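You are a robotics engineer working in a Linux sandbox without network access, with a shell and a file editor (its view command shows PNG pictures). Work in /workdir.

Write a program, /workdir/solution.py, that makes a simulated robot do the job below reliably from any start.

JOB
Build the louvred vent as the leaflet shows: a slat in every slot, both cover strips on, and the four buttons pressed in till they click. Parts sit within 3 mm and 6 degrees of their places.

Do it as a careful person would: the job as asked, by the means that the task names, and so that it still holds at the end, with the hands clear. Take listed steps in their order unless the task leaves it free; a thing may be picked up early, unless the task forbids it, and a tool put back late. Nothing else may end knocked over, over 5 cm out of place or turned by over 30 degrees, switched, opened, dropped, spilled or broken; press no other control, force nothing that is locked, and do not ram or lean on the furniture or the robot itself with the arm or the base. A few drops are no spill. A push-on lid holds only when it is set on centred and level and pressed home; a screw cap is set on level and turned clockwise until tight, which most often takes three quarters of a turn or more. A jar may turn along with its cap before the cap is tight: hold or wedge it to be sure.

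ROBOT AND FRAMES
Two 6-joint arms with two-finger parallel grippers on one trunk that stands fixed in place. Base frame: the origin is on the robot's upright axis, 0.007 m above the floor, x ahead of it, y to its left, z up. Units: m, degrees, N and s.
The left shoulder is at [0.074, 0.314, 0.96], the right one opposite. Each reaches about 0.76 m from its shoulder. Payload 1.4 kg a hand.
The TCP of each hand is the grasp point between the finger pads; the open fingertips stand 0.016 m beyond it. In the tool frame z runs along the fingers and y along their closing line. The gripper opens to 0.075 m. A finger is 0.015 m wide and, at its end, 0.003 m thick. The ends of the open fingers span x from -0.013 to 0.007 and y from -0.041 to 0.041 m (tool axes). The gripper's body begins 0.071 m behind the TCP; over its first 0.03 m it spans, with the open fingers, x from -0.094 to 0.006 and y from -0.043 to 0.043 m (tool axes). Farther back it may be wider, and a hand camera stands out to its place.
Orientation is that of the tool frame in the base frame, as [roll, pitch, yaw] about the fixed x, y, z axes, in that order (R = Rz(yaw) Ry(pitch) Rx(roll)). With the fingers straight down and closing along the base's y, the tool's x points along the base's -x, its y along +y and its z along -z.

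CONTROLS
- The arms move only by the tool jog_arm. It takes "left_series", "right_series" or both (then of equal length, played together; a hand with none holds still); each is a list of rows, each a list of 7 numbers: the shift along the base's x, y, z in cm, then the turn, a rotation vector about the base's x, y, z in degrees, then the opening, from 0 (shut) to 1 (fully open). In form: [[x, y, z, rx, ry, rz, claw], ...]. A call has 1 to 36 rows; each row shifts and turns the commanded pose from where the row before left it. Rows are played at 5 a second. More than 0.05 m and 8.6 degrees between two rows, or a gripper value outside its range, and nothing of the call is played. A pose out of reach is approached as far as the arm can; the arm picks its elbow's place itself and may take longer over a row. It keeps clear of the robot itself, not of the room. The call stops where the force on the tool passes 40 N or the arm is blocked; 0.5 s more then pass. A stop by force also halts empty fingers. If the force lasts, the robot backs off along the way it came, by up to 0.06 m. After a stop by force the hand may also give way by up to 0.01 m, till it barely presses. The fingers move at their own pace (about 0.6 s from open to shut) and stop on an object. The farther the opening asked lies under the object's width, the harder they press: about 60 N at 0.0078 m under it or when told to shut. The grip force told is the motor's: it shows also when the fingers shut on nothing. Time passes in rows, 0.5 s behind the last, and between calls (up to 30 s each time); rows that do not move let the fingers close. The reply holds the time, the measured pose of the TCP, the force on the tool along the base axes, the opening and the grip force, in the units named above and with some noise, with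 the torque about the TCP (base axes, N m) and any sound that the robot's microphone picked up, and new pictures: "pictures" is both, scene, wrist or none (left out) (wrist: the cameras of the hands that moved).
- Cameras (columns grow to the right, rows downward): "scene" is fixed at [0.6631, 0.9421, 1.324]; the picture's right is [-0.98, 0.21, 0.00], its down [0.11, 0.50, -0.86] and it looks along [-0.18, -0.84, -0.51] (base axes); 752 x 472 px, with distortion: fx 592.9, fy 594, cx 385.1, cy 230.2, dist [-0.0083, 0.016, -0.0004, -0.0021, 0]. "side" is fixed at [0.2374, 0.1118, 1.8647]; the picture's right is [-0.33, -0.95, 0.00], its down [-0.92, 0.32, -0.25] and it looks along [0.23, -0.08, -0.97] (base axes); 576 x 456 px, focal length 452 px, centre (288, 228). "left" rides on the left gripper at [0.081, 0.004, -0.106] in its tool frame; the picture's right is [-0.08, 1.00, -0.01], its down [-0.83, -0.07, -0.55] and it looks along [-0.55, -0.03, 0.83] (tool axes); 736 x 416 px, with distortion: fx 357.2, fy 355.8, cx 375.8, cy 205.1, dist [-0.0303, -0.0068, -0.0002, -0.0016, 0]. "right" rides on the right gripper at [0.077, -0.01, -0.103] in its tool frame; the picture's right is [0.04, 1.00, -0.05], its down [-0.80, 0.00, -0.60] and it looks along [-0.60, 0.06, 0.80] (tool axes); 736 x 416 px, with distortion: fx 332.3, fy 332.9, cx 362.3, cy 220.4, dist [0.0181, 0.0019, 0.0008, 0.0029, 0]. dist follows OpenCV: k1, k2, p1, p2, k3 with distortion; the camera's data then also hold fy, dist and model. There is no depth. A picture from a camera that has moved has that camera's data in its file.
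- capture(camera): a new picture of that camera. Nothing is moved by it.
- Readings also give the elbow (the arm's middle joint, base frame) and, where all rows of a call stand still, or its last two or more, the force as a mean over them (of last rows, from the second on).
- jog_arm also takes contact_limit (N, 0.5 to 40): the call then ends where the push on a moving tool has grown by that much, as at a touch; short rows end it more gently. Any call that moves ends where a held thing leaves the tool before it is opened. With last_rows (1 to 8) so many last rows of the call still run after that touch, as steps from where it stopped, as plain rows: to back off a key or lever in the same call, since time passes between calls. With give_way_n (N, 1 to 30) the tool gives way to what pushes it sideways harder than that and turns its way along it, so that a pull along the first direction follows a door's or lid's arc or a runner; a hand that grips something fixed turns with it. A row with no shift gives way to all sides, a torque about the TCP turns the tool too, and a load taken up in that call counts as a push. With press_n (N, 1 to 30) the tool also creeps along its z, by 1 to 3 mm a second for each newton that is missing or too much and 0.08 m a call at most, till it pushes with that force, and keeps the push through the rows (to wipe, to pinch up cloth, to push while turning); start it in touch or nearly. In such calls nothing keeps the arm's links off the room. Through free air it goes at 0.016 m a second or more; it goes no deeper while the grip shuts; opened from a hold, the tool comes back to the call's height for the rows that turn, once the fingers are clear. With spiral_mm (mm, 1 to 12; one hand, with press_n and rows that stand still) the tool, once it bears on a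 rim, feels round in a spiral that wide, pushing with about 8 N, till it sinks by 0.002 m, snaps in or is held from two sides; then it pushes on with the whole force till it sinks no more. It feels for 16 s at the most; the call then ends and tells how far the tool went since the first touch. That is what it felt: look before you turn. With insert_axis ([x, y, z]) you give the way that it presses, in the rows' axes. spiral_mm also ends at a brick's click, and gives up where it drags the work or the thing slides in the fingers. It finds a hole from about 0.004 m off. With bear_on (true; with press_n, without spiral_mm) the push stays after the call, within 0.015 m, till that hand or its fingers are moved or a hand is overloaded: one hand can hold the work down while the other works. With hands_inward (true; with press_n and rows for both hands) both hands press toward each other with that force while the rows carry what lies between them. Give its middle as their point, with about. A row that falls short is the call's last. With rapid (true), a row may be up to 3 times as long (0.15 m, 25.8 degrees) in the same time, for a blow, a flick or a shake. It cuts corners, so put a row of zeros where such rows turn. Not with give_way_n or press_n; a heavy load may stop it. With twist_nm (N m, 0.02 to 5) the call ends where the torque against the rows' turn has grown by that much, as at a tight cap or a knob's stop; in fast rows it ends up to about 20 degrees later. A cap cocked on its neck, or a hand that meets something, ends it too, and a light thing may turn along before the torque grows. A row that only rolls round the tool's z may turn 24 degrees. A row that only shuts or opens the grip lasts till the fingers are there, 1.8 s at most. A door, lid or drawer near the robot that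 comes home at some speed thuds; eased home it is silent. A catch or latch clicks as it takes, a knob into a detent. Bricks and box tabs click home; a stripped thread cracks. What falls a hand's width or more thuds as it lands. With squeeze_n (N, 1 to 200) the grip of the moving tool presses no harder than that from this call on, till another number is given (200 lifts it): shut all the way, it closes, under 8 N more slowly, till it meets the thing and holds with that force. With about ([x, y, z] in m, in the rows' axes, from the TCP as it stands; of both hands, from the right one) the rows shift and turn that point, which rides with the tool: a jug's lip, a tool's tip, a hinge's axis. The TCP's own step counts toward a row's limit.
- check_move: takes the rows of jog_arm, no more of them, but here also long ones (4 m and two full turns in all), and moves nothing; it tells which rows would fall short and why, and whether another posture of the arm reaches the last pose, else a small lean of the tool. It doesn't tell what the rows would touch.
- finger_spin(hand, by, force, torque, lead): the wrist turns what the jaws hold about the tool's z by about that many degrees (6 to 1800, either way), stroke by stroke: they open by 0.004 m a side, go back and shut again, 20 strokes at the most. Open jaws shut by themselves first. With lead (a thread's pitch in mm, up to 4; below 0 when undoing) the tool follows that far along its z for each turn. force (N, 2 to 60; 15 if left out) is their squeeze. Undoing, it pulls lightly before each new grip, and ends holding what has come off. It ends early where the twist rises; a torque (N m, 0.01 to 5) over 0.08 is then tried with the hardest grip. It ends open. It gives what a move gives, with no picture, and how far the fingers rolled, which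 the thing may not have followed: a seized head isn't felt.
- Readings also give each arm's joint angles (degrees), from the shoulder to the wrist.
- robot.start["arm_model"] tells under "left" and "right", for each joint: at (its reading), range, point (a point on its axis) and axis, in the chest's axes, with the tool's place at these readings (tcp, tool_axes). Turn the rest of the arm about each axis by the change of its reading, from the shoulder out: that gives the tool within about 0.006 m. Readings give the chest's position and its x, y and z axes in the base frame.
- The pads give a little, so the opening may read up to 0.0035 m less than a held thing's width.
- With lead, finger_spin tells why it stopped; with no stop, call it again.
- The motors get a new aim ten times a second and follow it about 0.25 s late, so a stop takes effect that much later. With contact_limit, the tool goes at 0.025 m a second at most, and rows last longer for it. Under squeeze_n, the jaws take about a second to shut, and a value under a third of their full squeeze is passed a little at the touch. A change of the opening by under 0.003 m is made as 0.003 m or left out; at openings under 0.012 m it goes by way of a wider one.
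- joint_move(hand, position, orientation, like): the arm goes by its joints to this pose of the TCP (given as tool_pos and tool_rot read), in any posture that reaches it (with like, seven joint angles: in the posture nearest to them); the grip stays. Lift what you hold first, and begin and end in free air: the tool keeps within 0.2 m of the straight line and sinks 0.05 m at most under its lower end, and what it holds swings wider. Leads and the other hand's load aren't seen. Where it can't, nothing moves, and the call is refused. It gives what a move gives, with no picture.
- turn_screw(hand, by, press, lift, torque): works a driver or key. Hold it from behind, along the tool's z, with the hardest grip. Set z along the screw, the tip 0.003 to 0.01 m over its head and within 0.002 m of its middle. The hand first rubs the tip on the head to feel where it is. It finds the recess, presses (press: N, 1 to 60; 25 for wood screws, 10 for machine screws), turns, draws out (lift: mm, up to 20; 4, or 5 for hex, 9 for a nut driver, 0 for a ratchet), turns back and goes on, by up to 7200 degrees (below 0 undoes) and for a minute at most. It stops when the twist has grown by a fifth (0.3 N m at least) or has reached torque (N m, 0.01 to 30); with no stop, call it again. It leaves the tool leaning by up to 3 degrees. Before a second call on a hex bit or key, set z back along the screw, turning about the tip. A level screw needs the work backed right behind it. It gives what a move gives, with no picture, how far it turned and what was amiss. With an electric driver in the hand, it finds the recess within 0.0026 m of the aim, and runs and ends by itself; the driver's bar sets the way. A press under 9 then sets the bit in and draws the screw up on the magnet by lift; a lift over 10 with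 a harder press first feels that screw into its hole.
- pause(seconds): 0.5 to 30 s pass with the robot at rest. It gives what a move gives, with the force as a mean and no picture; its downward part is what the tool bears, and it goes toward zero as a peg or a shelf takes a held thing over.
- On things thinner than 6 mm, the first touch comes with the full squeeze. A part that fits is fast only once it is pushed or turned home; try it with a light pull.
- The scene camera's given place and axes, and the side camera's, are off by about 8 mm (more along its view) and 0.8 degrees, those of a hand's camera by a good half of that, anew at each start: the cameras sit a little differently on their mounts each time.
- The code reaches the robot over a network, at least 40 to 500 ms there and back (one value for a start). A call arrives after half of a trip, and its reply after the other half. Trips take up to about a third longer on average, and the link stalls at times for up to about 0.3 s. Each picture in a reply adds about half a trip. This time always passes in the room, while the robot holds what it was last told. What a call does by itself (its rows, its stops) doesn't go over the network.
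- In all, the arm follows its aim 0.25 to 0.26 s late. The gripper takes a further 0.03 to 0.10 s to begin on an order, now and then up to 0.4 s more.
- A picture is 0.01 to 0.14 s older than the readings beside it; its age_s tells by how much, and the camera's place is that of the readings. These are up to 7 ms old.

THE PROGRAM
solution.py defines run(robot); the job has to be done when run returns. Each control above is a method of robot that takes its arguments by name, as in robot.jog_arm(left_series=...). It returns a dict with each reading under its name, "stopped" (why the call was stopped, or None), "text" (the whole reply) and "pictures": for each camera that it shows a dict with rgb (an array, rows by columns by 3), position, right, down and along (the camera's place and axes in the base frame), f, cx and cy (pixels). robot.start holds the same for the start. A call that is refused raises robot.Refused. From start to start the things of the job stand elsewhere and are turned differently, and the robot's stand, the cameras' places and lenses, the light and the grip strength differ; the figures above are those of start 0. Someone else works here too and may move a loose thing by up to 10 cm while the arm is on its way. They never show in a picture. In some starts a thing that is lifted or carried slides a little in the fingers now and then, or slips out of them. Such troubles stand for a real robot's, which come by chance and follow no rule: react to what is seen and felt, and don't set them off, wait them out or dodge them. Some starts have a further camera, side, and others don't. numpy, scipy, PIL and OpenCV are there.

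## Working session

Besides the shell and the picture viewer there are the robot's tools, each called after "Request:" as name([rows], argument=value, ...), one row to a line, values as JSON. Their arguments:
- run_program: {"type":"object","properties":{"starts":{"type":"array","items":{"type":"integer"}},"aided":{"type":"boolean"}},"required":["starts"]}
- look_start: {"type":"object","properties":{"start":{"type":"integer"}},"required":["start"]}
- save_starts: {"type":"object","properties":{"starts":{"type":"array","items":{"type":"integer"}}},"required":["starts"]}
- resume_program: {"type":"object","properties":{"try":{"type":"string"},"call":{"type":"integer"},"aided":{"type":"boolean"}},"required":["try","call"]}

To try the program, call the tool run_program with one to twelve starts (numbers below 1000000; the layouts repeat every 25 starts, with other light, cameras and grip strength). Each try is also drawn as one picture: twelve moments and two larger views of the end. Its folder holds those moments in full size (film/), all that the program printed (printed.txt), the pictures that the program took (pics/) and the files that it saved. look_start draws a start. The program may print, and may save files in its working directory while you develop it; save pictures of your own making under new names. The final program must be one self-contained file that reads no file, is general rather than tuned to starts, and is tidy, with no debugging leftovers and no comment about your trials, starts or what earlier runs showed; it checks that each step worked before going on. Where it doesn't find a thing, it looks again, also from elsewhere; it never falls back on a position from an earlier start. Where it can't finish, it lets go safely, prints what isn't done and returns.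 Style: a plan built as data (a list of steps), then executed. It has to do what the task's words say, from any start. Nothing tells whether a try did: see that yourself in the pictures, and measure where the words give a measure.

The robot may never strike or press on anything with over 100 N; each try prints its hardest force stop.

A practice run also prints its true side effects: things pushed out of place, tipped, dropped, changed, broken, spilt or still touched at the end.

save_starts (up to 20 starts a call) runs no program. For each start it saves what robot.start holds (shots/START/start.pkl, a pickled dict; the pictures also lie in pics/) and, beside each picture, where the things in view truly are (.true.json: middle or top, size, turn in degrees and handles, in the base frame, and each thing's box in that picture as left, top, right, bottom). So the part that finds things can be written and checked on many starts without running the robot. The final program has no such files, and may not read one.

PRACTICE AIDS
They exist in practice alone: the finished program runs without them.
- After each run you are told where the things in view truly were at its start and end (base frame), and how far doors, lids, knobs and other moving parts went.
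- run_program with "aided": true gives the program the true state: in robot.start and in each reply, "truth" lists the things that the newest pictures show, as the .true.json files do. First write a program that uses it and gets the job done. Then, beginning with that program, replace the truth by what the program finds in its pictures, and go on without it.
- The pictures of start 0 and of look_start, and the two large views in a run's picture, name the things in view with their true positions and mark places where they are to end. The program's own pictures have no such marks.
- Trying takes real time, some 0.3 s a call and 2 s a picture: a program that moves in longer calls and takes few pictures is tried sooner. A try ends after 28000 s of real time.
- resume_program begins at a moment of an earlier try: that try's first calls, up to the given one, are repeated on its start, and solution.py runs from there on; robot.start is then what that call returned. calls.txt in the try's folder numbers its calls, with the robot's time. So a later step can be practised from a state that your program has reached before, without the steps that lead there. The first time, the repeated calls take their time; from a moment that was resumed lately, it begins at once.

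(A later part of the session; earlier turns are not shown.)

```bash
    def tool(self, hand, joints=None):''')
open(p,'w').write(s)
E
cat > dev/src/h_take.py <<'E'


# ---------------------------------------------------------------- finding, taking and pressing parts

SEAT_TOLERANCE = 2.2 * MM


def sweep(cell, spot):
    """Views of a spot's surroundings from several sides, by the hand on that side."""
    hand = cell.left if spot[1] > 0.05 else cell.right
    marks = np.array(spot) + [(x, y, 0) for x in (-0.1, 0, 0.1) for y in (-0.05, 0.05)]
    park(cell, cell.other(hand))
    views = []
    for yaw, pitch, distance in ((0, 0, 0.3), (75, 10, 0.28), (-50, 10, 0.28)):
        cell.watch(hand, marks, yaw, pitch, distance)
        views.append(cell.look(hand))
        views[-1].covariance = spread(0.5, 0.1)
    return views


def recognise(cell, part, views):
    """Searches the views for a part; on success its place is known again."""
    found, last = [], part.place
    free = [(0.0, seat) for seat in part.kind.seats if not cell.filled(seat)]
    for score, place in guess_places(views, cell.bodies(), part.kind) + free[:1]:
        part.place, part.covariance = place, spread(6, 4)
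        count, share = best_fit(views, cell.bodies() + [part], (20, 10, 5, 3), 3, plenty=0.6).support(part)
        found.append((share * min(1, count / 60) + 0.05 * score, part.place))
        if found[-1][0] > 0.68:
            break
    merit, place = max(found, key=lambda entry: entry[0])
    part.known, part.covariance = merit > 0.45, None
    part.place = place if part.known else last


def find_lost(cell):
    """Looks for all parts whose places are unknown: where they were last, then all over the board."""
    lost, views = [part for part in cell.parts if not part.known], []
    if not lost:
        return
    last = np.clip(lost[0].place[:3, 3], (-0.08, -0.33, 0.02), (0.06, 0.33, 0.02))
    for spot in (last, (0, 0, 0.03), (-0.03, -0.24, 0.01), (-0.03, 0.24, 0.01), (-0.1, -0.1, 0), (-0.1, 0.1, 0)):
        views += sweep(cell, spot)
        for part in lost:
            if not part.known:
                recognise(cell, part, views)
        if all(part.known for part in lost):
            return
    raise Setback(f"a {next(part for part in lost if not part.known).kind.name} is not to be seen")


def next_loose(cell, kind, seat):
    """The part of this kind to fit next: the loose one nearest to the seat."""
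    for hand in cell.hands:
        if hand.part and hand.part.kind is kind:
            return hand.part
    find_lost(cell)
    loose = [part for part in cell.parts if part.kind is kind and part.seat is None]
    return min(loose, key=lambda part: np.linalg.norm((part.place - seat)[:3, 3]))


def take(cell, hand, part, grasp, gap, out=Z):
    """Looks at a part from close by, grips it and draws it out along one of its own axes."""
    if clearance(gripper(part.place @ grasp, FULL_GAP), gripper(cell.tool(cell.other(hand)), FULL_GAP), 0.1) < 0.1:
        park(cell, cell.other(hand))
    cell.travel(hand, part.place @ pose(out * 0.045) @ grasp, gap)
    if not cell.sight([hand], part, spread(1.5, 0.7)):
        part.known = False
        raise Setback(f"a {part.kind.name} is not where it was")
    tool, way = part.place @ grasp, part.place[:3, :3] @ out
    cell.lead(hand, pose(way * 0.025) @ tool, tool, pace=0.3)
    cell.settle(hand, tool, 1.6 * MM, tries=4)
    held = cell.grip(hand, part)
    cell.shift(hand, way * 0.025, Z * 0.025)
    if not held:
        raise Setback(f"the fingers missed the {part.kind.name}")


def check_seat(cell, hands, part, seat, doubt):
    """Looks whether a part that was let go lies in its seat; gives how far it is off."""
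    part.place = seat
    if not cell.sight(hands, part, doubt):
        part.known = False
        raise Setback(f"the {part.kind.name} is not in its place")
    return part.kind.apart(part.place, seat)


def press_on(cell, point, forces):
    """Pushes straight down on a point with shut fingertips, harder and harder, until something clicks."""
    for pitch, hand in itertools.product(range(10, 50, 4), cell.hands):
        reach = point - cell.shoulder(hand)
        turn = pointing(np.arctan2(reach[1], reach[0]) / DEG, pitch)
        tool = pose(point - turn @ FINGERTIP * MM, turn)
        if cell.reaches(hand, tool, pose(Z * 0.03) @ tool):
            break
    else:
        raise Setback("no hand reaches the place to press on")
    park(cell, cell.other(hand))
    cell.travel(hand, pose(Z * 0.03) @ tool, gap=0.0)
    cell.look(hand)
    cell.lead(hand, pose(Z * 0.003) @ tool)
    cell.settle(hand, pose(Z * 0.003) @ tool, 0.9 * MM, [FINGERTIP * MM], (1, 1, 0.4))
    clicked = push_down(cell, hand, tool, FINGERTIP * MM, forces)
    cell.shift(hand, Z * 0.04)
    cell.set_gap(hand, 0.04)
    return hand, clicked


def push_down(cell, hand, tool, point, forces):
    """Pushes down with one force after another until a click is heard, then eases off."""
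    heard = cell.clicks
    for force in forces:
        cell.lead(hand, (tool, -Z * force, point), pace=0.3, rest=3)
        if cell.clicks > heard:
            break
    cell.lead(hand, tool, pace=0.4)
    return cell.clicks > heard


def circling(radius):
    return [radius * np.array([np.cos(a), np.sin(a)]) for a in np.arange(7) * np.pi / 3]
E
cat > dev/src/i_slats.py <<'E'


# ---------------------------------------------------------------- slats
# A slat's own axes: x along it, y through its faces, z toward the edge by which it is held.

SLAT_CORNERS = np.array([(x, 0, z) for x in (-1, 1) for z in (-1, 1)]) * SLAT_SIZE / 2 * MM


def edge_grasp(lean, along, depth=16):
    """The tool's pose on a slat held by its faces at a long edge, leaning along it."""
    turn = pointing(0, lean)
    return pose((np.array([along, 0, SLAT_SIZE[2] / 2 - depth]) - turn @ FINGERTIP) * MM, turn)


def width_grasp(lean, along):
    """The tool's pose on a slat that lies flat and is held across its width."""
    turn = rot(-X * np.pi / 2) @ pointing(0, lean)
    return pose((np.array([along, -SLAT_SIZE[1] / 2, 0]) - turn @ FINGERTIP) * MM, turn)


def held_doubt(hand):
    """How a held part may have slid and turned between the pads."""
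    axes = hand.part.place[:3, :3] @ hand.grip[:3, :3].T
    return spread(np.array([2.5, 1.0, 2.5]), np.array([1.0, 2.5, 1.0]), axes)


def fetch_slat(cell, slat):
    """Lifts a slat: by its edge where it stands or leans, else across its width."""
    grasps = [(edge_grasp(lean, along, depth), 0.024, Z)
              for depth in (16, 10) for along in (-20, -45, 15) for lean in (22, 28, 34, 41, 12, 0)]
    grasps += [(width_grasp(lean, along), 0.056, Y) for along in (32, -48) for lean in (20, 28, 36, 44, 10, 0)]
    for (grasp, gap, out), hand, turn in itertools.product(grasps, cell.hands, HALF_TURNS):
        place = slat.place @ turn
        tool, hover = place @ grasp, place @ pose(out * 0.045) @ grasp
        if (place[:3, :3] @ out)[2] > 0.45 and cell.reaches(hand, tool, hover) and cell.has_room(tool, gap, slat):
            slat.place = place
            return take(cell, hand, slat, grasp, gap, out)
    raise Setback("no hand can take the slat as it lies")


def fits_slot(cell, grasp, slot, margin):
    """Whether the right hand can insert a slat that it holds so."""
    tip = carry(grasp, FINGERTIP * MM)
    return (abs(grasp[1, 1]) > 0.9 and grasp[2, 2] < 0 and abs(tip[0]) < 0.045 and tip[2] > -0.004
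            and cell.reaches(cell.right, *(slot @ pose(Z * up) @ grasp for up in (0.015, 0.065)), margin=margin))


def plan_meeting(cell, giver, slot):
    """The taker's grasp, the slat's place in the air, and the half turn from the giver's axes to the taker's."""
    taker = cell.other(giver)
    middle = carry(inv(cell.calibration.jig), (0.5, 0.0, 0.0)) * [1, 1, 0] + Z * 0.15
    for along, lean in itertools.product((-8, -25, 10, -38), (22, 27, 32, 37, 42)):
        grasp = edge_grasp(lean, along)
        if taker is cell.right and not fits_slot(cell, grasp, slot, 5 * DEG):
            continue
        turns = [turn for turn in HALF_TURNS
                 if clearance(gripper(turn @ grasp, 0.03), gripper(inv(giver.grip), giver.gap)) > 0.003]
        for back, yaw, roll, turn in itertools.product((0, 0.05), (0, 20, -20), (90, 65, 115), turns):
            place = pose(middle - X * back, rot(Z * yaw * DEG) @ rot(-X * taker.side * roll * DEG))
            held = place @ turn @ inv(giver.grip)
            if (cell.reaches(giver, held) and cell.reaches(taker, place @ grasp, place @ pose(Z * 0.07) @ grasp)
                    and clearance(gripper(held, FULL_GAP) + gripper(place @ grasp, FULL_GAP),
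                                  cell.bodies([giver.part])) > 0.02):
                return grasp, place, turn
    raise Setback("the hands cannot pass the slat")


def hand_over(cell, giver, slot):
    """The other hand takes the slat in the air, by a long edge."""
    taker, slat = cell.other(giver), giver.part
    grasp, meeting, turn = plan_meeting(cell, giver, slot)
    giver.grip, slat.place = giver.grip @ turn, slat.place @ turn
    waiting = meeting @ pose(Z * 0.07) @ grasp
    if clearance(gripper(waiting, FULL_GAP), cell.moving(giver, cell.tool(giver)), 0.05) < 0.05:
        park(cell, giver)
    cell.travel(taker, waiting, gap=0.06)
    cell.travel(giver, meeting @ inv(giver.grip))
    cell.lead(taker, slat.place @ pose(Z * 0.04) @ grasp, pace=0.4)
    if not cell.sight(cell.hands, slat, held_doubt(giver)):
        raise Setback(f"the slat in the {giver.name} hand was not made out")
    tool = slat.place @ grasp
    taker.claw = 0.03 / FULL_GAP
    cell.lead(taker, slat.place @ pose(Z * 0.025) @ grasp, tool, pace=0.3)
    cell.settle(taker, tool, 1.5 * MM, tries=3)
    if not cell.grip(taker, slat):
        cell.shift(taker, slat.place[:3, 2] * 0.05)
        raise Setback(f"the {taker.name} hand missed the slat")
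    cell.release(giver, 0.025)
    out = -cell.tool(giver)[:3, 2]
    out = unit(out - slat.place[:3, 0] * (out @ slat.place[:3, 0]))
    cell.shift(giver, out * 0.035, (Y * giver.side + Z * 0.4) * 0.06, pace=0.6)


def slat_stage(cell, slot, far_up, along, off_wall, tilt, push=(0, 0, 0)):
    """The right tool's pose with the slat's far lower corner so far (mm) from its home, and a push there."""
    corner = SLAT_CORNERS[2]
    place = slot @ pose(corner + np.array([along, off_wall, far_up]) * MM, rot(Y * tilt * DEG)) @ pose(-corner)
    return place @ inv(cell.right.grip), slot[:3, :3] @ push, carry(cell.right.grip, corner)


def insert_slat(cell, slot):
    """Dips the far corner into its slot, slides it against the slot's end, then swings the near end in."""
    hand, slat = cell.right, cell.right.part
    stop = 30 if slot is SLOT_PLACES[0] else 18     # at the first slot the end rail is in the fingers' way

    def stage(*numbers):
        return slat_stage(cell, slot, *numbers)

    cell.travel(hand, stage(62, -2.3, 14, 3)[0])
    marks = np.r_[carry(slat.place, SLAT_CORNERS), carry(slot, SLAT_CORNERS[[1, 3]] + [0, 0.02, 0.01])]
    cell.watch(cell.left, marks, 70, 18, 0.22)
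    if not cell.sight(cell.hands, slat, held_doubt(hand)):
        raise Setback("the slat in the right hand was not made out")
    if not fits_slot(cell, inv(hand.grip), slot, 0.0):
        raise Setback("the slat has slid in the fingers")
    hover = stage(50.5, -2.3, 5.2, 3)
    cell.lead(hand, hover)
    cell.settle(hand, hover[0], 1.1 * MM, carry(hand.grip, SLAT_CORNERS[[0, 2]]), (1, 0.7, 0.5))
    cell.lead(hand, stage(43, -2.3, -0.6, 3), stage(41, 1.5, -0.8, 3, (1.2, 0, 0)),
              stage(35, 1.0, -0.8, 1.5, (1.2, 0, 0)), stage(stop, 0.5, -0.3, 0.3), pace=0.08)
    for sway in (1, -1, 1, -1, None):
        heights = carry(inv(slot) @ slat.place, SLAT_CORNERS[[0, 2]])[:, 2] / MM + SLAT_SIZE[2] / 2
        if heights.max() < stop + 4.5:
            break
        if sway is None:
            cell.shift(hand, -SLOT_DOWN * 0.012, Z * 0.015)
            raise Setback("the slat did not enter its slot")
        cell.lead(hand, stage(heights[1] - 2, 0, 0, 0, (1.5 * sway, 0.5 * sway, -1.5)), stage(stop, 0, 0, 0), pace=0.08)
    cell.relax(hand)
    cell.release(hand, 0.008)
    cell.shift(hand, -SLOT_DOWN * 0.025, Z * 0.03)


def fit_slat(cell, slot):
    slat = next_loose(cell, SLATS, slot)
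    hands, doubt = cell.hands, spread(np.array([0.5, 0.4, 6]), np.array([0.7, 1, 0.2]), slot[:3, :3])
    if SLATS.apart(slat.place, slot) > 12 * MM:
        if not (cell.left.part or cell.right.part):
            fetch_slat(cell, slat)
        if cell.right.part and not fits_slot(cell, inv(cell.right.grip), slot, 0.0):
            hand_over(cell, cell.right, slot)
        if cell.left.part:
            hand_over(cell, cell.left, slot)
        insert_slat(cell, slot)
    else:
        ends = carry(slat.place, [(x, 0, 0.02 * np.sign(slat.place[2, 2])) for x in (-0.04, 0.04)])
        hands = [press_on(cell, ends[ends[:, 2].argmax()], (2, 5))[0]]
    if check_seat(cell, hands, slat, slot, doubt) > SEAT_TOLERANCE:
        raise Setback("the slat is not home")
    slat.seat = slat.place = slot
E
cat > dev/src/j_strips.py <<'E'


# ---------------------------------------------------------------- cover strips
# A strip's own axes: x across it, y along it, z up through its holes.

PIN_HOLES = np.array([(0, y, -STRIP_SIZE[2] / 2) for y in (-PIN_Y, PIN_Y)]) * MM
STRIP_GAP = 0.043


def flat_grasp(lean, along):
    """The tool's pose on a strip held across its width, leaning along it."""
    turn = pointing(90, lean)
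    return pose((np.array([0, along, -STRIP_SIZE[2] / 2]) - turn @ FINGERTIP) * MM, turn)


def strip_stage(seat, tilt, up, aside=(0, 0)):
    """A strip's pose with its holes so far (mm) over the frame and its far edge raised by tilt."""
    pivot = Z * STRIP_SIZE[2] / 2 * MM
    return pose(seat[:3, 3] - pivot + np.r_[aside, up] * MM, rot(-Y * tilt * DEG) @ seat[:3, :3]) @ pose(pivot)


def lowest_stage(tilt):
    """How high the holes still are (mm) when the lower edge of a tilted strip meets the frame."""
    return STRIP_SIZE[0] / 2 * np.sin(tilt * DEG) + 0.5


def laying(cell, hand, strip, grasp, seat, margin):
    """The least tilt, and the seat's way round, with which the hand can lay a strip held so; or None."""
    for tilt, turned in itertools.product((0, 7, 12, 16, 20, 24, 28, 32, 36), (seat, seat @ HALF_TURNS[3])):
        tools = [strip_stage(turned, tilt, up) @ grasp for up in (lowest_stage(tilt), 26)]
        if cell.reaches(hand, *tools, margin=margin) and cell.has_room(tools[0], 0.038, strip):
            return tilt, turned


def taking(cell, hand, strip, grasp):
    """The strip's place, turned so that the hand can take it with this grasp; or None."""
    for place in (strip.place @ turn for turn in HALF_TURNS):
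        tool = place @ grasp
        if place[2, 2] > 0.5 and cell.reaches(hand, tool, pose(Z * 0.045) @ tool) and cell.has_room(tool, STRIP_GAP, strip):
            return place


def fetch_strip(cell, strip, seat):
    """Lifts a strip with the hand and the grasp that can lay it flattest."""
    choices = []
    for hand, along, lean in itertools.product(cell.hands, (-35, -65, -90, -110), (20, 27, 33, 39)):
        grasp = flat_grasp(lean, along)
        place = taking(cell, hand, strip, grasp)
        way = None if place is None else laying(cell, hand, strip, grasp, seat, 5 * DEG)
        if way:
            choices.append((way[0] - 0.12 * along + 0.05 * lean, hand, grasp, place))
    if not choices:
        raise Setback("no hand can bring the strip to its place")
    _, hand, grasp, strip.place = min(choices, key=lambda entry: entry[0])
    take(cell, hand, strip, grasp, STRIP_GAP)


def lay_strip(cell, hand, seat):
    """Lowers the held strip over its pins, feeling round for them if it lands on their tips."""
    strip, other = hand.part, cell.other(hand)

    def stage(up, aside=(0, 0), push=0.0):
        return strip_stage(turned, tilt, up, aside) @ inv(hand.grip), -Z * push, hand.grip[:3, 3]

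    def way():
        found = laying(cell, hand, strip, inv(hand.grip), seat, 3 * DEG)
        if not found:
            raise Setback("the strip has slid in the fingers")
        return found

    park(cell, other)
    tilt, turned = way()
    cell.travel(hand, stage(24)[0])
    marks = carry(seat, [(0, y * other.side, z) for y in (0.02, 0.055, 0.09, 0.13) for z in (0.006, 0.03)])
    cell.watch(other, marks, 45, 15, 0.2)
    if not cell.sight(cell.hands, strip, held_doubt(hand)):
        raise Setback("the strip in the hand was not made out")
    tilt, turned = way()
    low = lowest_stage(tilt)
    cell.lead(hand, stage(13))
    cell.settle(hand, stage(13)[0], 1.0 * MM, carry(hand.grip, PIN_HOLES), (1, 1, 0.4))
    cell.lead(hand, stage(8), stage(low, push=0.7), pace=0.08)
    for radius in (1.5, 2.5, 3.5, None):
        if carry(strip.place, PIN_HOLES)[:, 2].max() / MM - FRAME_TOP < max(low + 1.5, 5):
            break
        if radius is None:
            cell.shift(hand, Z * 0.02)
            raise Setback("the strip did not go over its pins")
        cell.lead(hand, *(stage(low, aside, 0.5) for aside in circling(radius)), stage(low, push=0.7), pace=0.08)
    cell.relax(hand)
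    cell.release(hand, 0.01)
    cell.shift(hand, Z * 0.015, Z * 0.03)


def fit_strip(cell, seat):
    strip, hands = next_loose(cell, STRIPS, seat), cell.hands
    held = cell.left.part or cell.right.part
    if held or np.linalg.norm((strip.place - seat)[:2, 3]) > 2 * MM or STRIPS.apart(strip.place, seat) > 8 * MM:
        if not held:
            fetch_strip(cell, strip, seat)
        lay_strip(cell, cell.left if cell.left.part else cell.right, seat)
    else:
        for y in (-0.035, 0.035):
            hands = [press_on(cell, carry(seat, (0, y, 0.005)), (3, 6))[0]]
    if check_seat(cell, hands, strip, seat, spread(1.5, np.array([0.7, 2, 0.7]))) > SEAT_TOLERANCE:
        raise Setback("the strip is not home")
    strip.seat = strip.place = seat
E
cat > dev/src/k_buttons.py <<'E'


# ---------------------------------------------------------------- buttons
# A button's own axes: z up along its stem, from the underside of its head.

GRIPPED_PUSHES = (3, 8, 12, 16)     # beyond these the pads slide on the head
FINGERTIP_PUSHES = (3, 9, 15, 19, 23, 26, 29)
BUTTON_GAP = 0.03


def head_grasp(pitch):
    """The tool's pose on a button's head, the fingertips just clear of what the head rests on."""
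    turn = pointing(0, pitch)
    return pose((np.array([-1.5, 0, 2.5]) - turn @ FINGERTIP) * MM, turn)


def facing(cell, hand, button, place, grasp, margin):
    """A button's place, turned about its stem so that the hand can hold it there; None if it can't."""
    reach = place[:3, 3] - cell.shoulder(hand)
    heading = np.arctan2(reach[1], reach[0]) - np.arctan2(place[1, 0], place[0, 0])
    for turn in (0, -12, 12, -25, 25, -40, 40):
        turned = place @ pose(rotation=rot(Z * (heading + turn * DEG)))
        tool = turned @ grasp
        if cell.reaches(hand, tool, pose(Z * 0.04) @ tool, margin=margin) and cell.has_room(tool, BUTTON_GAP, button):
            return turned


def fetch_button(cell, button, hole):
    """Lifts a button with the steepest grasp in which one hand also reaches the hole; False if none does."""
    for pitch, hand in itertools.product((12, 18, 24, 29, 33, 37, 40, 43, 46, 48), cell.hands):
        grasp = head_grasp(pitch)
        if facing(cell, hand, button, hole, grasp, 5 * DEG) is not None:
            place = facing(cell, hand, button, button.place, grasp, 4 * DEG)
            if place is not None:
                button.place = place
                take(cell, hand, button, grasp, BUTTON_GAP)
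                return True
    return False


def enter_button(cell, hand, hole):
    """Lowers the held button's stem into a hole, feeling round for it if it lands on the rim."""
    button = hand.part

    def stage(up, aside=(0, 0), push=0.0):
        return pose(np.r_[aside, up] * MM) @ turned @ inv(hand.grip), -Z * push, hand.grip[:3, 3]

    turned = facing(cell, hand, button, hole, inv(hand.grip), 2 * DEG)
    if turned is None:
        raise Setback("the button has slid in the fingers")
    park(cell, cell.other(hand))
    cell.travel(hand, stage(30)[0])
    if not cell.sight([hand], button, held_doubt(hand) / 2):
        raise Setback("the button in the hand was not made out")
    hover = stage(BUTTON_STEM + 3)
    cell.lead(hand, hover)
    cell.settle(hand, hover[0], 1.0 * MM, carry(hand.grip, [-Z * BUTTON_STEM * MM]), (1, 1, 0.4))
    cell.lead(hand, stage(17), stage(10, push=0.7), pace=0.08)
    for radius in (1.5, 3.0, 4.0, None):
        if button.place[2, 3] - hole[2, 3] < 14 * MM:
            return stage(0)[0]
        if radius is None:
            cell.shift(hand, Z * 0.025)
            raise Setback("the button did not enter its hole")
        cell.lead(hand, *(stage(14, aside, 0.5) for aside in circling(radius)), stage(10, push=0.7), pace=0.08)


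def set_button(cell, hole, pushes):
    """Puts the held button into a hole, pushes on it and lets go; tells whether it clicked."""
    hand = cell.left if cell.left.part else cell.right
    button = hand.part
    tool = enter_button(cell, hand, hole)
    clicked = bool(pushes) and push_down(cell, hand, tool, hand.grip[:3, 3], pushes)
    cell.relax(hand)
    cell.release(hand, 0.012)
    cell.shift(hand, Z * 0.015, Z * 0.03)
    check_seat(cell, [hand], button, hole, spread(np.array([0.3, 0.3, 2.5]), 0.1))
    return clicked


def fit_button(cell, seat):
    button = next_loose(cell, BUTTONS, seat)
    held, clicked = cell.left.part or cell.right.part, False
    if held or np.linalg.norm((button.place - seat)[:2, 3]) > 2 * MM or BUTTONS.apart(button.place, seat) > 12 * MM:
        if not held and not fetch_button(cell, button, seat):
            relay = next(hole for hole in BUTTON_PLACES[2:] if not cell.filled(hole))
            if not fetch_button(cell, button, relay):
                raise Setback("no hand can take the button as it lies")
            set_button(cell, relay, ())
            if not fetch_button(cell, button, seat):
                raise Setback("no hand can bring the button to its place")
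        clicked = set_button(cell, seat, GRIPPED_PUSHES)
    if not clicked:
        hand, clicked = press_on(cell, seat[:3, 3] + Z * (BUTTON_TOP + 2) * MM, FINGERTIP_PUSHES)
        check_seat(cell, [hand], button, seat, spread(np.array([0.3, 0.3, 2.5]), 0.1))
    if not clicked:
        raise Setback("the button did not click")
    button.seat = button.place = seat
E
cat > dev/src/z_plan.py <<'E'


# ---------------------------------------------------------------- the plan

def clear_hands(cell):
    for hand in cell.hands:
        park(cell, hand)


Step = collections.namedtuple("Step", "name action seat")

PLAN = [
    Step("find the jig", survey, None),
    Step("find the strips", find_lost, None),
    *(Step(f"slat {k}", fit_slat, seat) for k, seat in enumerate(SLOT_PLACES, 1)),
    *(Step(f"cover strip {k}", fit_strip, seat) for k, seat in enumerate(STRIP_PLACES, 1)),
    *(Step(f"button {k}", fit_button, seat) for k, seat in enumerate(BUTTON_PLACES, 1)),
    Step("clear the hands", clear_hands, None),
]
TRIES = 4


def carry_out(cell, plan):
    """Works on the first step that isn't done, again and again; gives the steps that are left."""
    done, tries = set(), collections.Counter()
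    while True:
        left = [step for step in plan if not (step.name in done if step.seat is None else cell.filled(step.seat))]
        if not left or tries[left[0].name] == TRIES:
            return left
        name, action, seat = left[0]
        tries[name] += 1
        try:
            action(cell) if seat is None else action(cell, seat)
            done.add(name)
        except (Setback, cell.robot.Refused) as trouble:
            print(f"{name}: {trouble}")


def run(robot):
    left = carry_out(Cell(robot), PLAN)
    print("Not done: " + ", ".join(step.name for step in left) if left else "The vent is built.")
E
sed -i 's/^import itertools/import collections\nimport itertools/' dev/src/a_head.py
cat > dev/dry.py <<'E'
# kinematic dry run: python3 dev/dry.py first last
exec(open('/workdir/dev/lib.py').read())
class Bot(FakeRobot): pass
_mounts={}
class Dry(Cell):
    def __init__(s,st,seed=0,verbose=False):
        S=pickle.load(open(f'/workdir/shots/{st}/start.pkl','rb'));s.rng=rng=np.random.default_rng(seed*100+st)
        Hand.find_mount=lambda self,picture:inv(self.reading)@camera_pose(picture)
        Cell.__init__(s,Bot(S));tr=things_of(st);J=jig_from(tr);s.verbose=verbose
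        s.calibration.jig=pose(rng.normal(0,.006,3))@J;s.calibration.sightings=[(h,) for h in s.hands]
        for h in s.hands: h.errors[0]+=rng.normal(0,1,6)*np.array([1,1,1,2.5,2,4])*DEG;h.adrift=False
        s.truth={}
        for p,t in zip(s.parts[7:9],[t for t in tr if 'strip' in t['name']]):
            s.truth[p]=inv(J)@pose(t['centre'],rot(Z*(t['yaw']-90)*DEG));s.truth[p][2,3]=.0127
        s.time=0;s.worst=(1,'');s.notes=[]
    def send(s,hand,rows):
        t=hand.forward(hand.told if hasattr(hand,'told') else hand.joints);q=hand.joints;by=sys._getframe(1).f_code.co_name
        s.time+=len(rows)*.2+.8
        for r in rows:
            assert np.linalg.norm(r[:3])<5 and np.linalg.norm(r[3:6])<8.6 and 0<=r[6]<=1,r
        if by=='travel':
            obst=s.obstacles(hand)
            for i,r in enumerate(rows):
                t=nudge(t,np.array(r[:6])*np.repeat([.01,DEG],3));q=hand.solve(t,q,(-9,9))[0]
                if i%2==0:
                    c=clearance(s.moving(hand,s.calibration.tool(hand,q)),obst)
                    if c<s.worst[0]: s.worst=(c,s.where+' '+sys._getframe(2).f_code.co_name)
        hand.told=hand.aim;hand.joints=getattr(s,'goal',None) if by=='lead' else hand.aim.copy()
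        hand.reading=hand.forward(hand.joints)
        if not hand.part: hand.gap=hand.claw*FULL_GAP
        else: hand.part.place=s.tool(hand)@hand.grip
    def lead(s,hand,*stages,**k):
        q=hand.joints
        for g in stages:
            g=g[0] if isinstance(g,tuple) else g;q,miss=s.calibration.joints_for(hand,g,.5*DEG,q)
            if miss>5e-4: s.notes.append('%s %s miss %.1f'%(s.where,sys._getframe(1).f_code.co_name,miss*1000))
        s.goal=q;Cell.lead(s,hand,*stages,**k)
        if isinstance(stages[-1],tuple) and stages[-1][1][2]<-7: s.clicks+=1
    def anchor(s,hand): pass
    def grip(s,hand,part):
        grip=inv(s.tool(hand))@part.place;hand.gap=hand.width=part.kind.size[np.abs(grip[1,:3]).argmax()];hand.claw=0.
        hand.part,hand.grip=part,between_pads(nudge(grip,s.rng.normal(0,1,6)*[.0015,0,.0015,0,.02,0]));return True
    def look(s,hand): return type('V',(),{})()
    def sight(s,hands,part,doubt): return True
def recognise(cell,part,views): part.place=cell.truth[part];part.known=True
def dry_run(cell,plan=None):
    def wrap(st):
        def f(cell,*a): cell.where=st.name;return st.action(cell,*a)
        return st._replace(action=f)
    return carry_out(cell,[wrap(x) for x in plan or PLAN])
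_lay=laying
def laying(cell,hand,strip,grasp,seat,margin):
    r=_lay(cell,hand,strip,grasp,seat,margin)
    if r and hand.part and seat[0,3]>0: cell.tilt=(hand.name[0],r[0],round(grasp[1,3]*1000),round(np.degrees(np.arcsin(grasp[1,2]))))
    return r
if __name__=='__main__':
    for st in range(int(sys.argv[1]),int(sys.argv[2])+1):
        t0=time.time();c=Dry(st,int(sys.argv[3]) if len(sys.argv)>3 else 0);left=dry_run(c)
        print(st,'LEFT' if left else 'ok',[x.name for x in left][:1],'sim %.0f cpu %.0f'%(c.time,time.time()-t0),'worst %.0f %s'%(c.worst[0]*1000,c.worst[1]),getattr(c,'tilt',None),c.notes[:3],flush=True)
E
python3 dev/dry.py 0 1
```

```text
button 1: the button has slid in the fingers
button 1: the button has slid in the fingers
button 1: the button has slid in the fingers
button 1: the button has slid in the fingers
0 LEFT ['button 1'] sim 496 cpu 55 worst -5 slat 7 insert_slat ('l', 7, -117, 38) []
cover strip 1: the strip has slid in the fingers
cover strip 1: the strip has slid in the fingers
cover strip 1: the strip has slid in the fingers
cover strip 1: the strip has slid in the fingers
1 LEFT ['cover strip 1'] sim 425 cpu 37 worst 9 slat 3 insert_slat None []
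```

```bash
cd /workdir && ls -la . dev dev/src && wc -l dev/src/*.py
```

```text
.:
total 116
drwxr-xr-x  7 agent agent  4096 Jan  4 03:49 .
drwxr-xr-x 22 root  root   4096 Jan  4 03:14 ..
drwxr-xr-x  3 agent agent  4096 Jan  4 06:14 dev
drwxr-xr-x  2 agent agent  4096 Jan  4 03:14 pics
drwxr-xr-x 22 agent agent  4096 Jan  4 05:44 runs
drwxr-xr-x 27 agent agent  4096 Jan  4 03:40 shots
-rw-r--r--  1 agent agent 82214 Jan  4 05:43 solution.py
drwxr-xr-x  3 agent agent  4096 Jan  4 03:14 start0

dev:
total 72
drwxr-xr-x 3 agent agent 4096 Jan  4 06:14 .
drwxr-xr-x 7 agent agent 4096 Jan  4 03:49 ..
-rw-r--r-- 1 agent agent 1054 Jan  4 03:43 base0.py
-rw-r--r-- 1 agent agent  282 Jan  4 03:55 build.py
-rw-r--r-- 1 agent agent    7 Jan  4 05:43 cfg.txt
-rw-r--r-- 1 agent agent 3570 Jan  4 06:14 dry.py
-rw-r--r-- 1 agent agent 6289 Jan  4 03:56 geo.py
-rw-r--r-- 1 agent agent 4706 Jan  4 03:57 geo1.pkl
-rw-r--r-- 1 agent agent 6887 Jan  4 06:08 hook.py
-rw-r--r-- 1 agent agent 2715 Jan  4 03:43 kin.py
-rw-r--r-- 1 agent agent 2704 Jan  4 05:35 lib.py
-rwxr-xr-x 1 agent agent  180 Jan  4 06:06 log.sh
-rw-r--r-- 1 agent agent  587 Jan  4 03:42 mont.py
drwxr-xr-x 2 agent agent 4096 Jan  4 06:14 src
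-rw-r--r-- 1 agent agent  556 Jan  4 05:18 x_button.py

dev/src:
total 124
drwxr-xr-x 2 agent agent  4096 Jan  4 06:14 .
drwxr-xr-x 3 agent agent  4096 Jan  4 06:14 ..
-rw-r--r-- 1 agent agent  2184 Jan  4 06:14 a_head.py
-rw-r--r-- 1 agent agent  5770 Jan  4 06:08 b_solids.py
-rw-r--r-- 1 agent agent  7244 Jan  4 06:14 c_parts.py
-rw-r--r-- 1 agent agent 14893 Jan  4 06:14 d_vision.py
-rw-r--r-- 1 agent agent  4265 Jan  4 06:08 d_wsearch.py
-rw-r--r-- 1 agent agent  5731 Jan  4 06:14 e_arm.py
-rw-r--r-- 1 agent agent  5545 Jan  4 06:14 f_hands.py
-rw-r--r-- 1 agent agent 14365 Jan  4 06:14 g_cell.py
-rw-r--r-- 1 agent agent  2400 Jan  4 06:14 h_survey.py
-rw-r--r-- 1 agent agent  5166 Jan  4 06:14 h_take.py
-rw-r--r-- 1 agent agent  7770 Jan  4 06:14 i_slats.py
-rw-r--r-- 1 agent agent  4831 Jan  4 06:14 j_strips.py
-rw-r--r-- 1 agent agent  4557 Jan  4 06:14 k_buttons.py
-rw-r--r-- 1 agent agent  1438 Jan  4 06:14 z_plan.py
   79 dev/src/a_head.py
  130 dev/src/b_solids.py
  140 dev/src/c_parts.py
  282 dev/src/d_vision.py
   73 dev/src/d_wsearch.py
  111 dev/src/e_arm.py
  117 dev/src/f_hands.py
  285 dev/src/g_cell.py
   52 dev/src/h_survey.py
  121 dev/src/h_take.py
  150 dev/src/i_slats.py
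  107 dev/src/j_strips.py
   98 dev/src/k_buttons.py
   41 dev/src/z_plan.py
 1786 total
```

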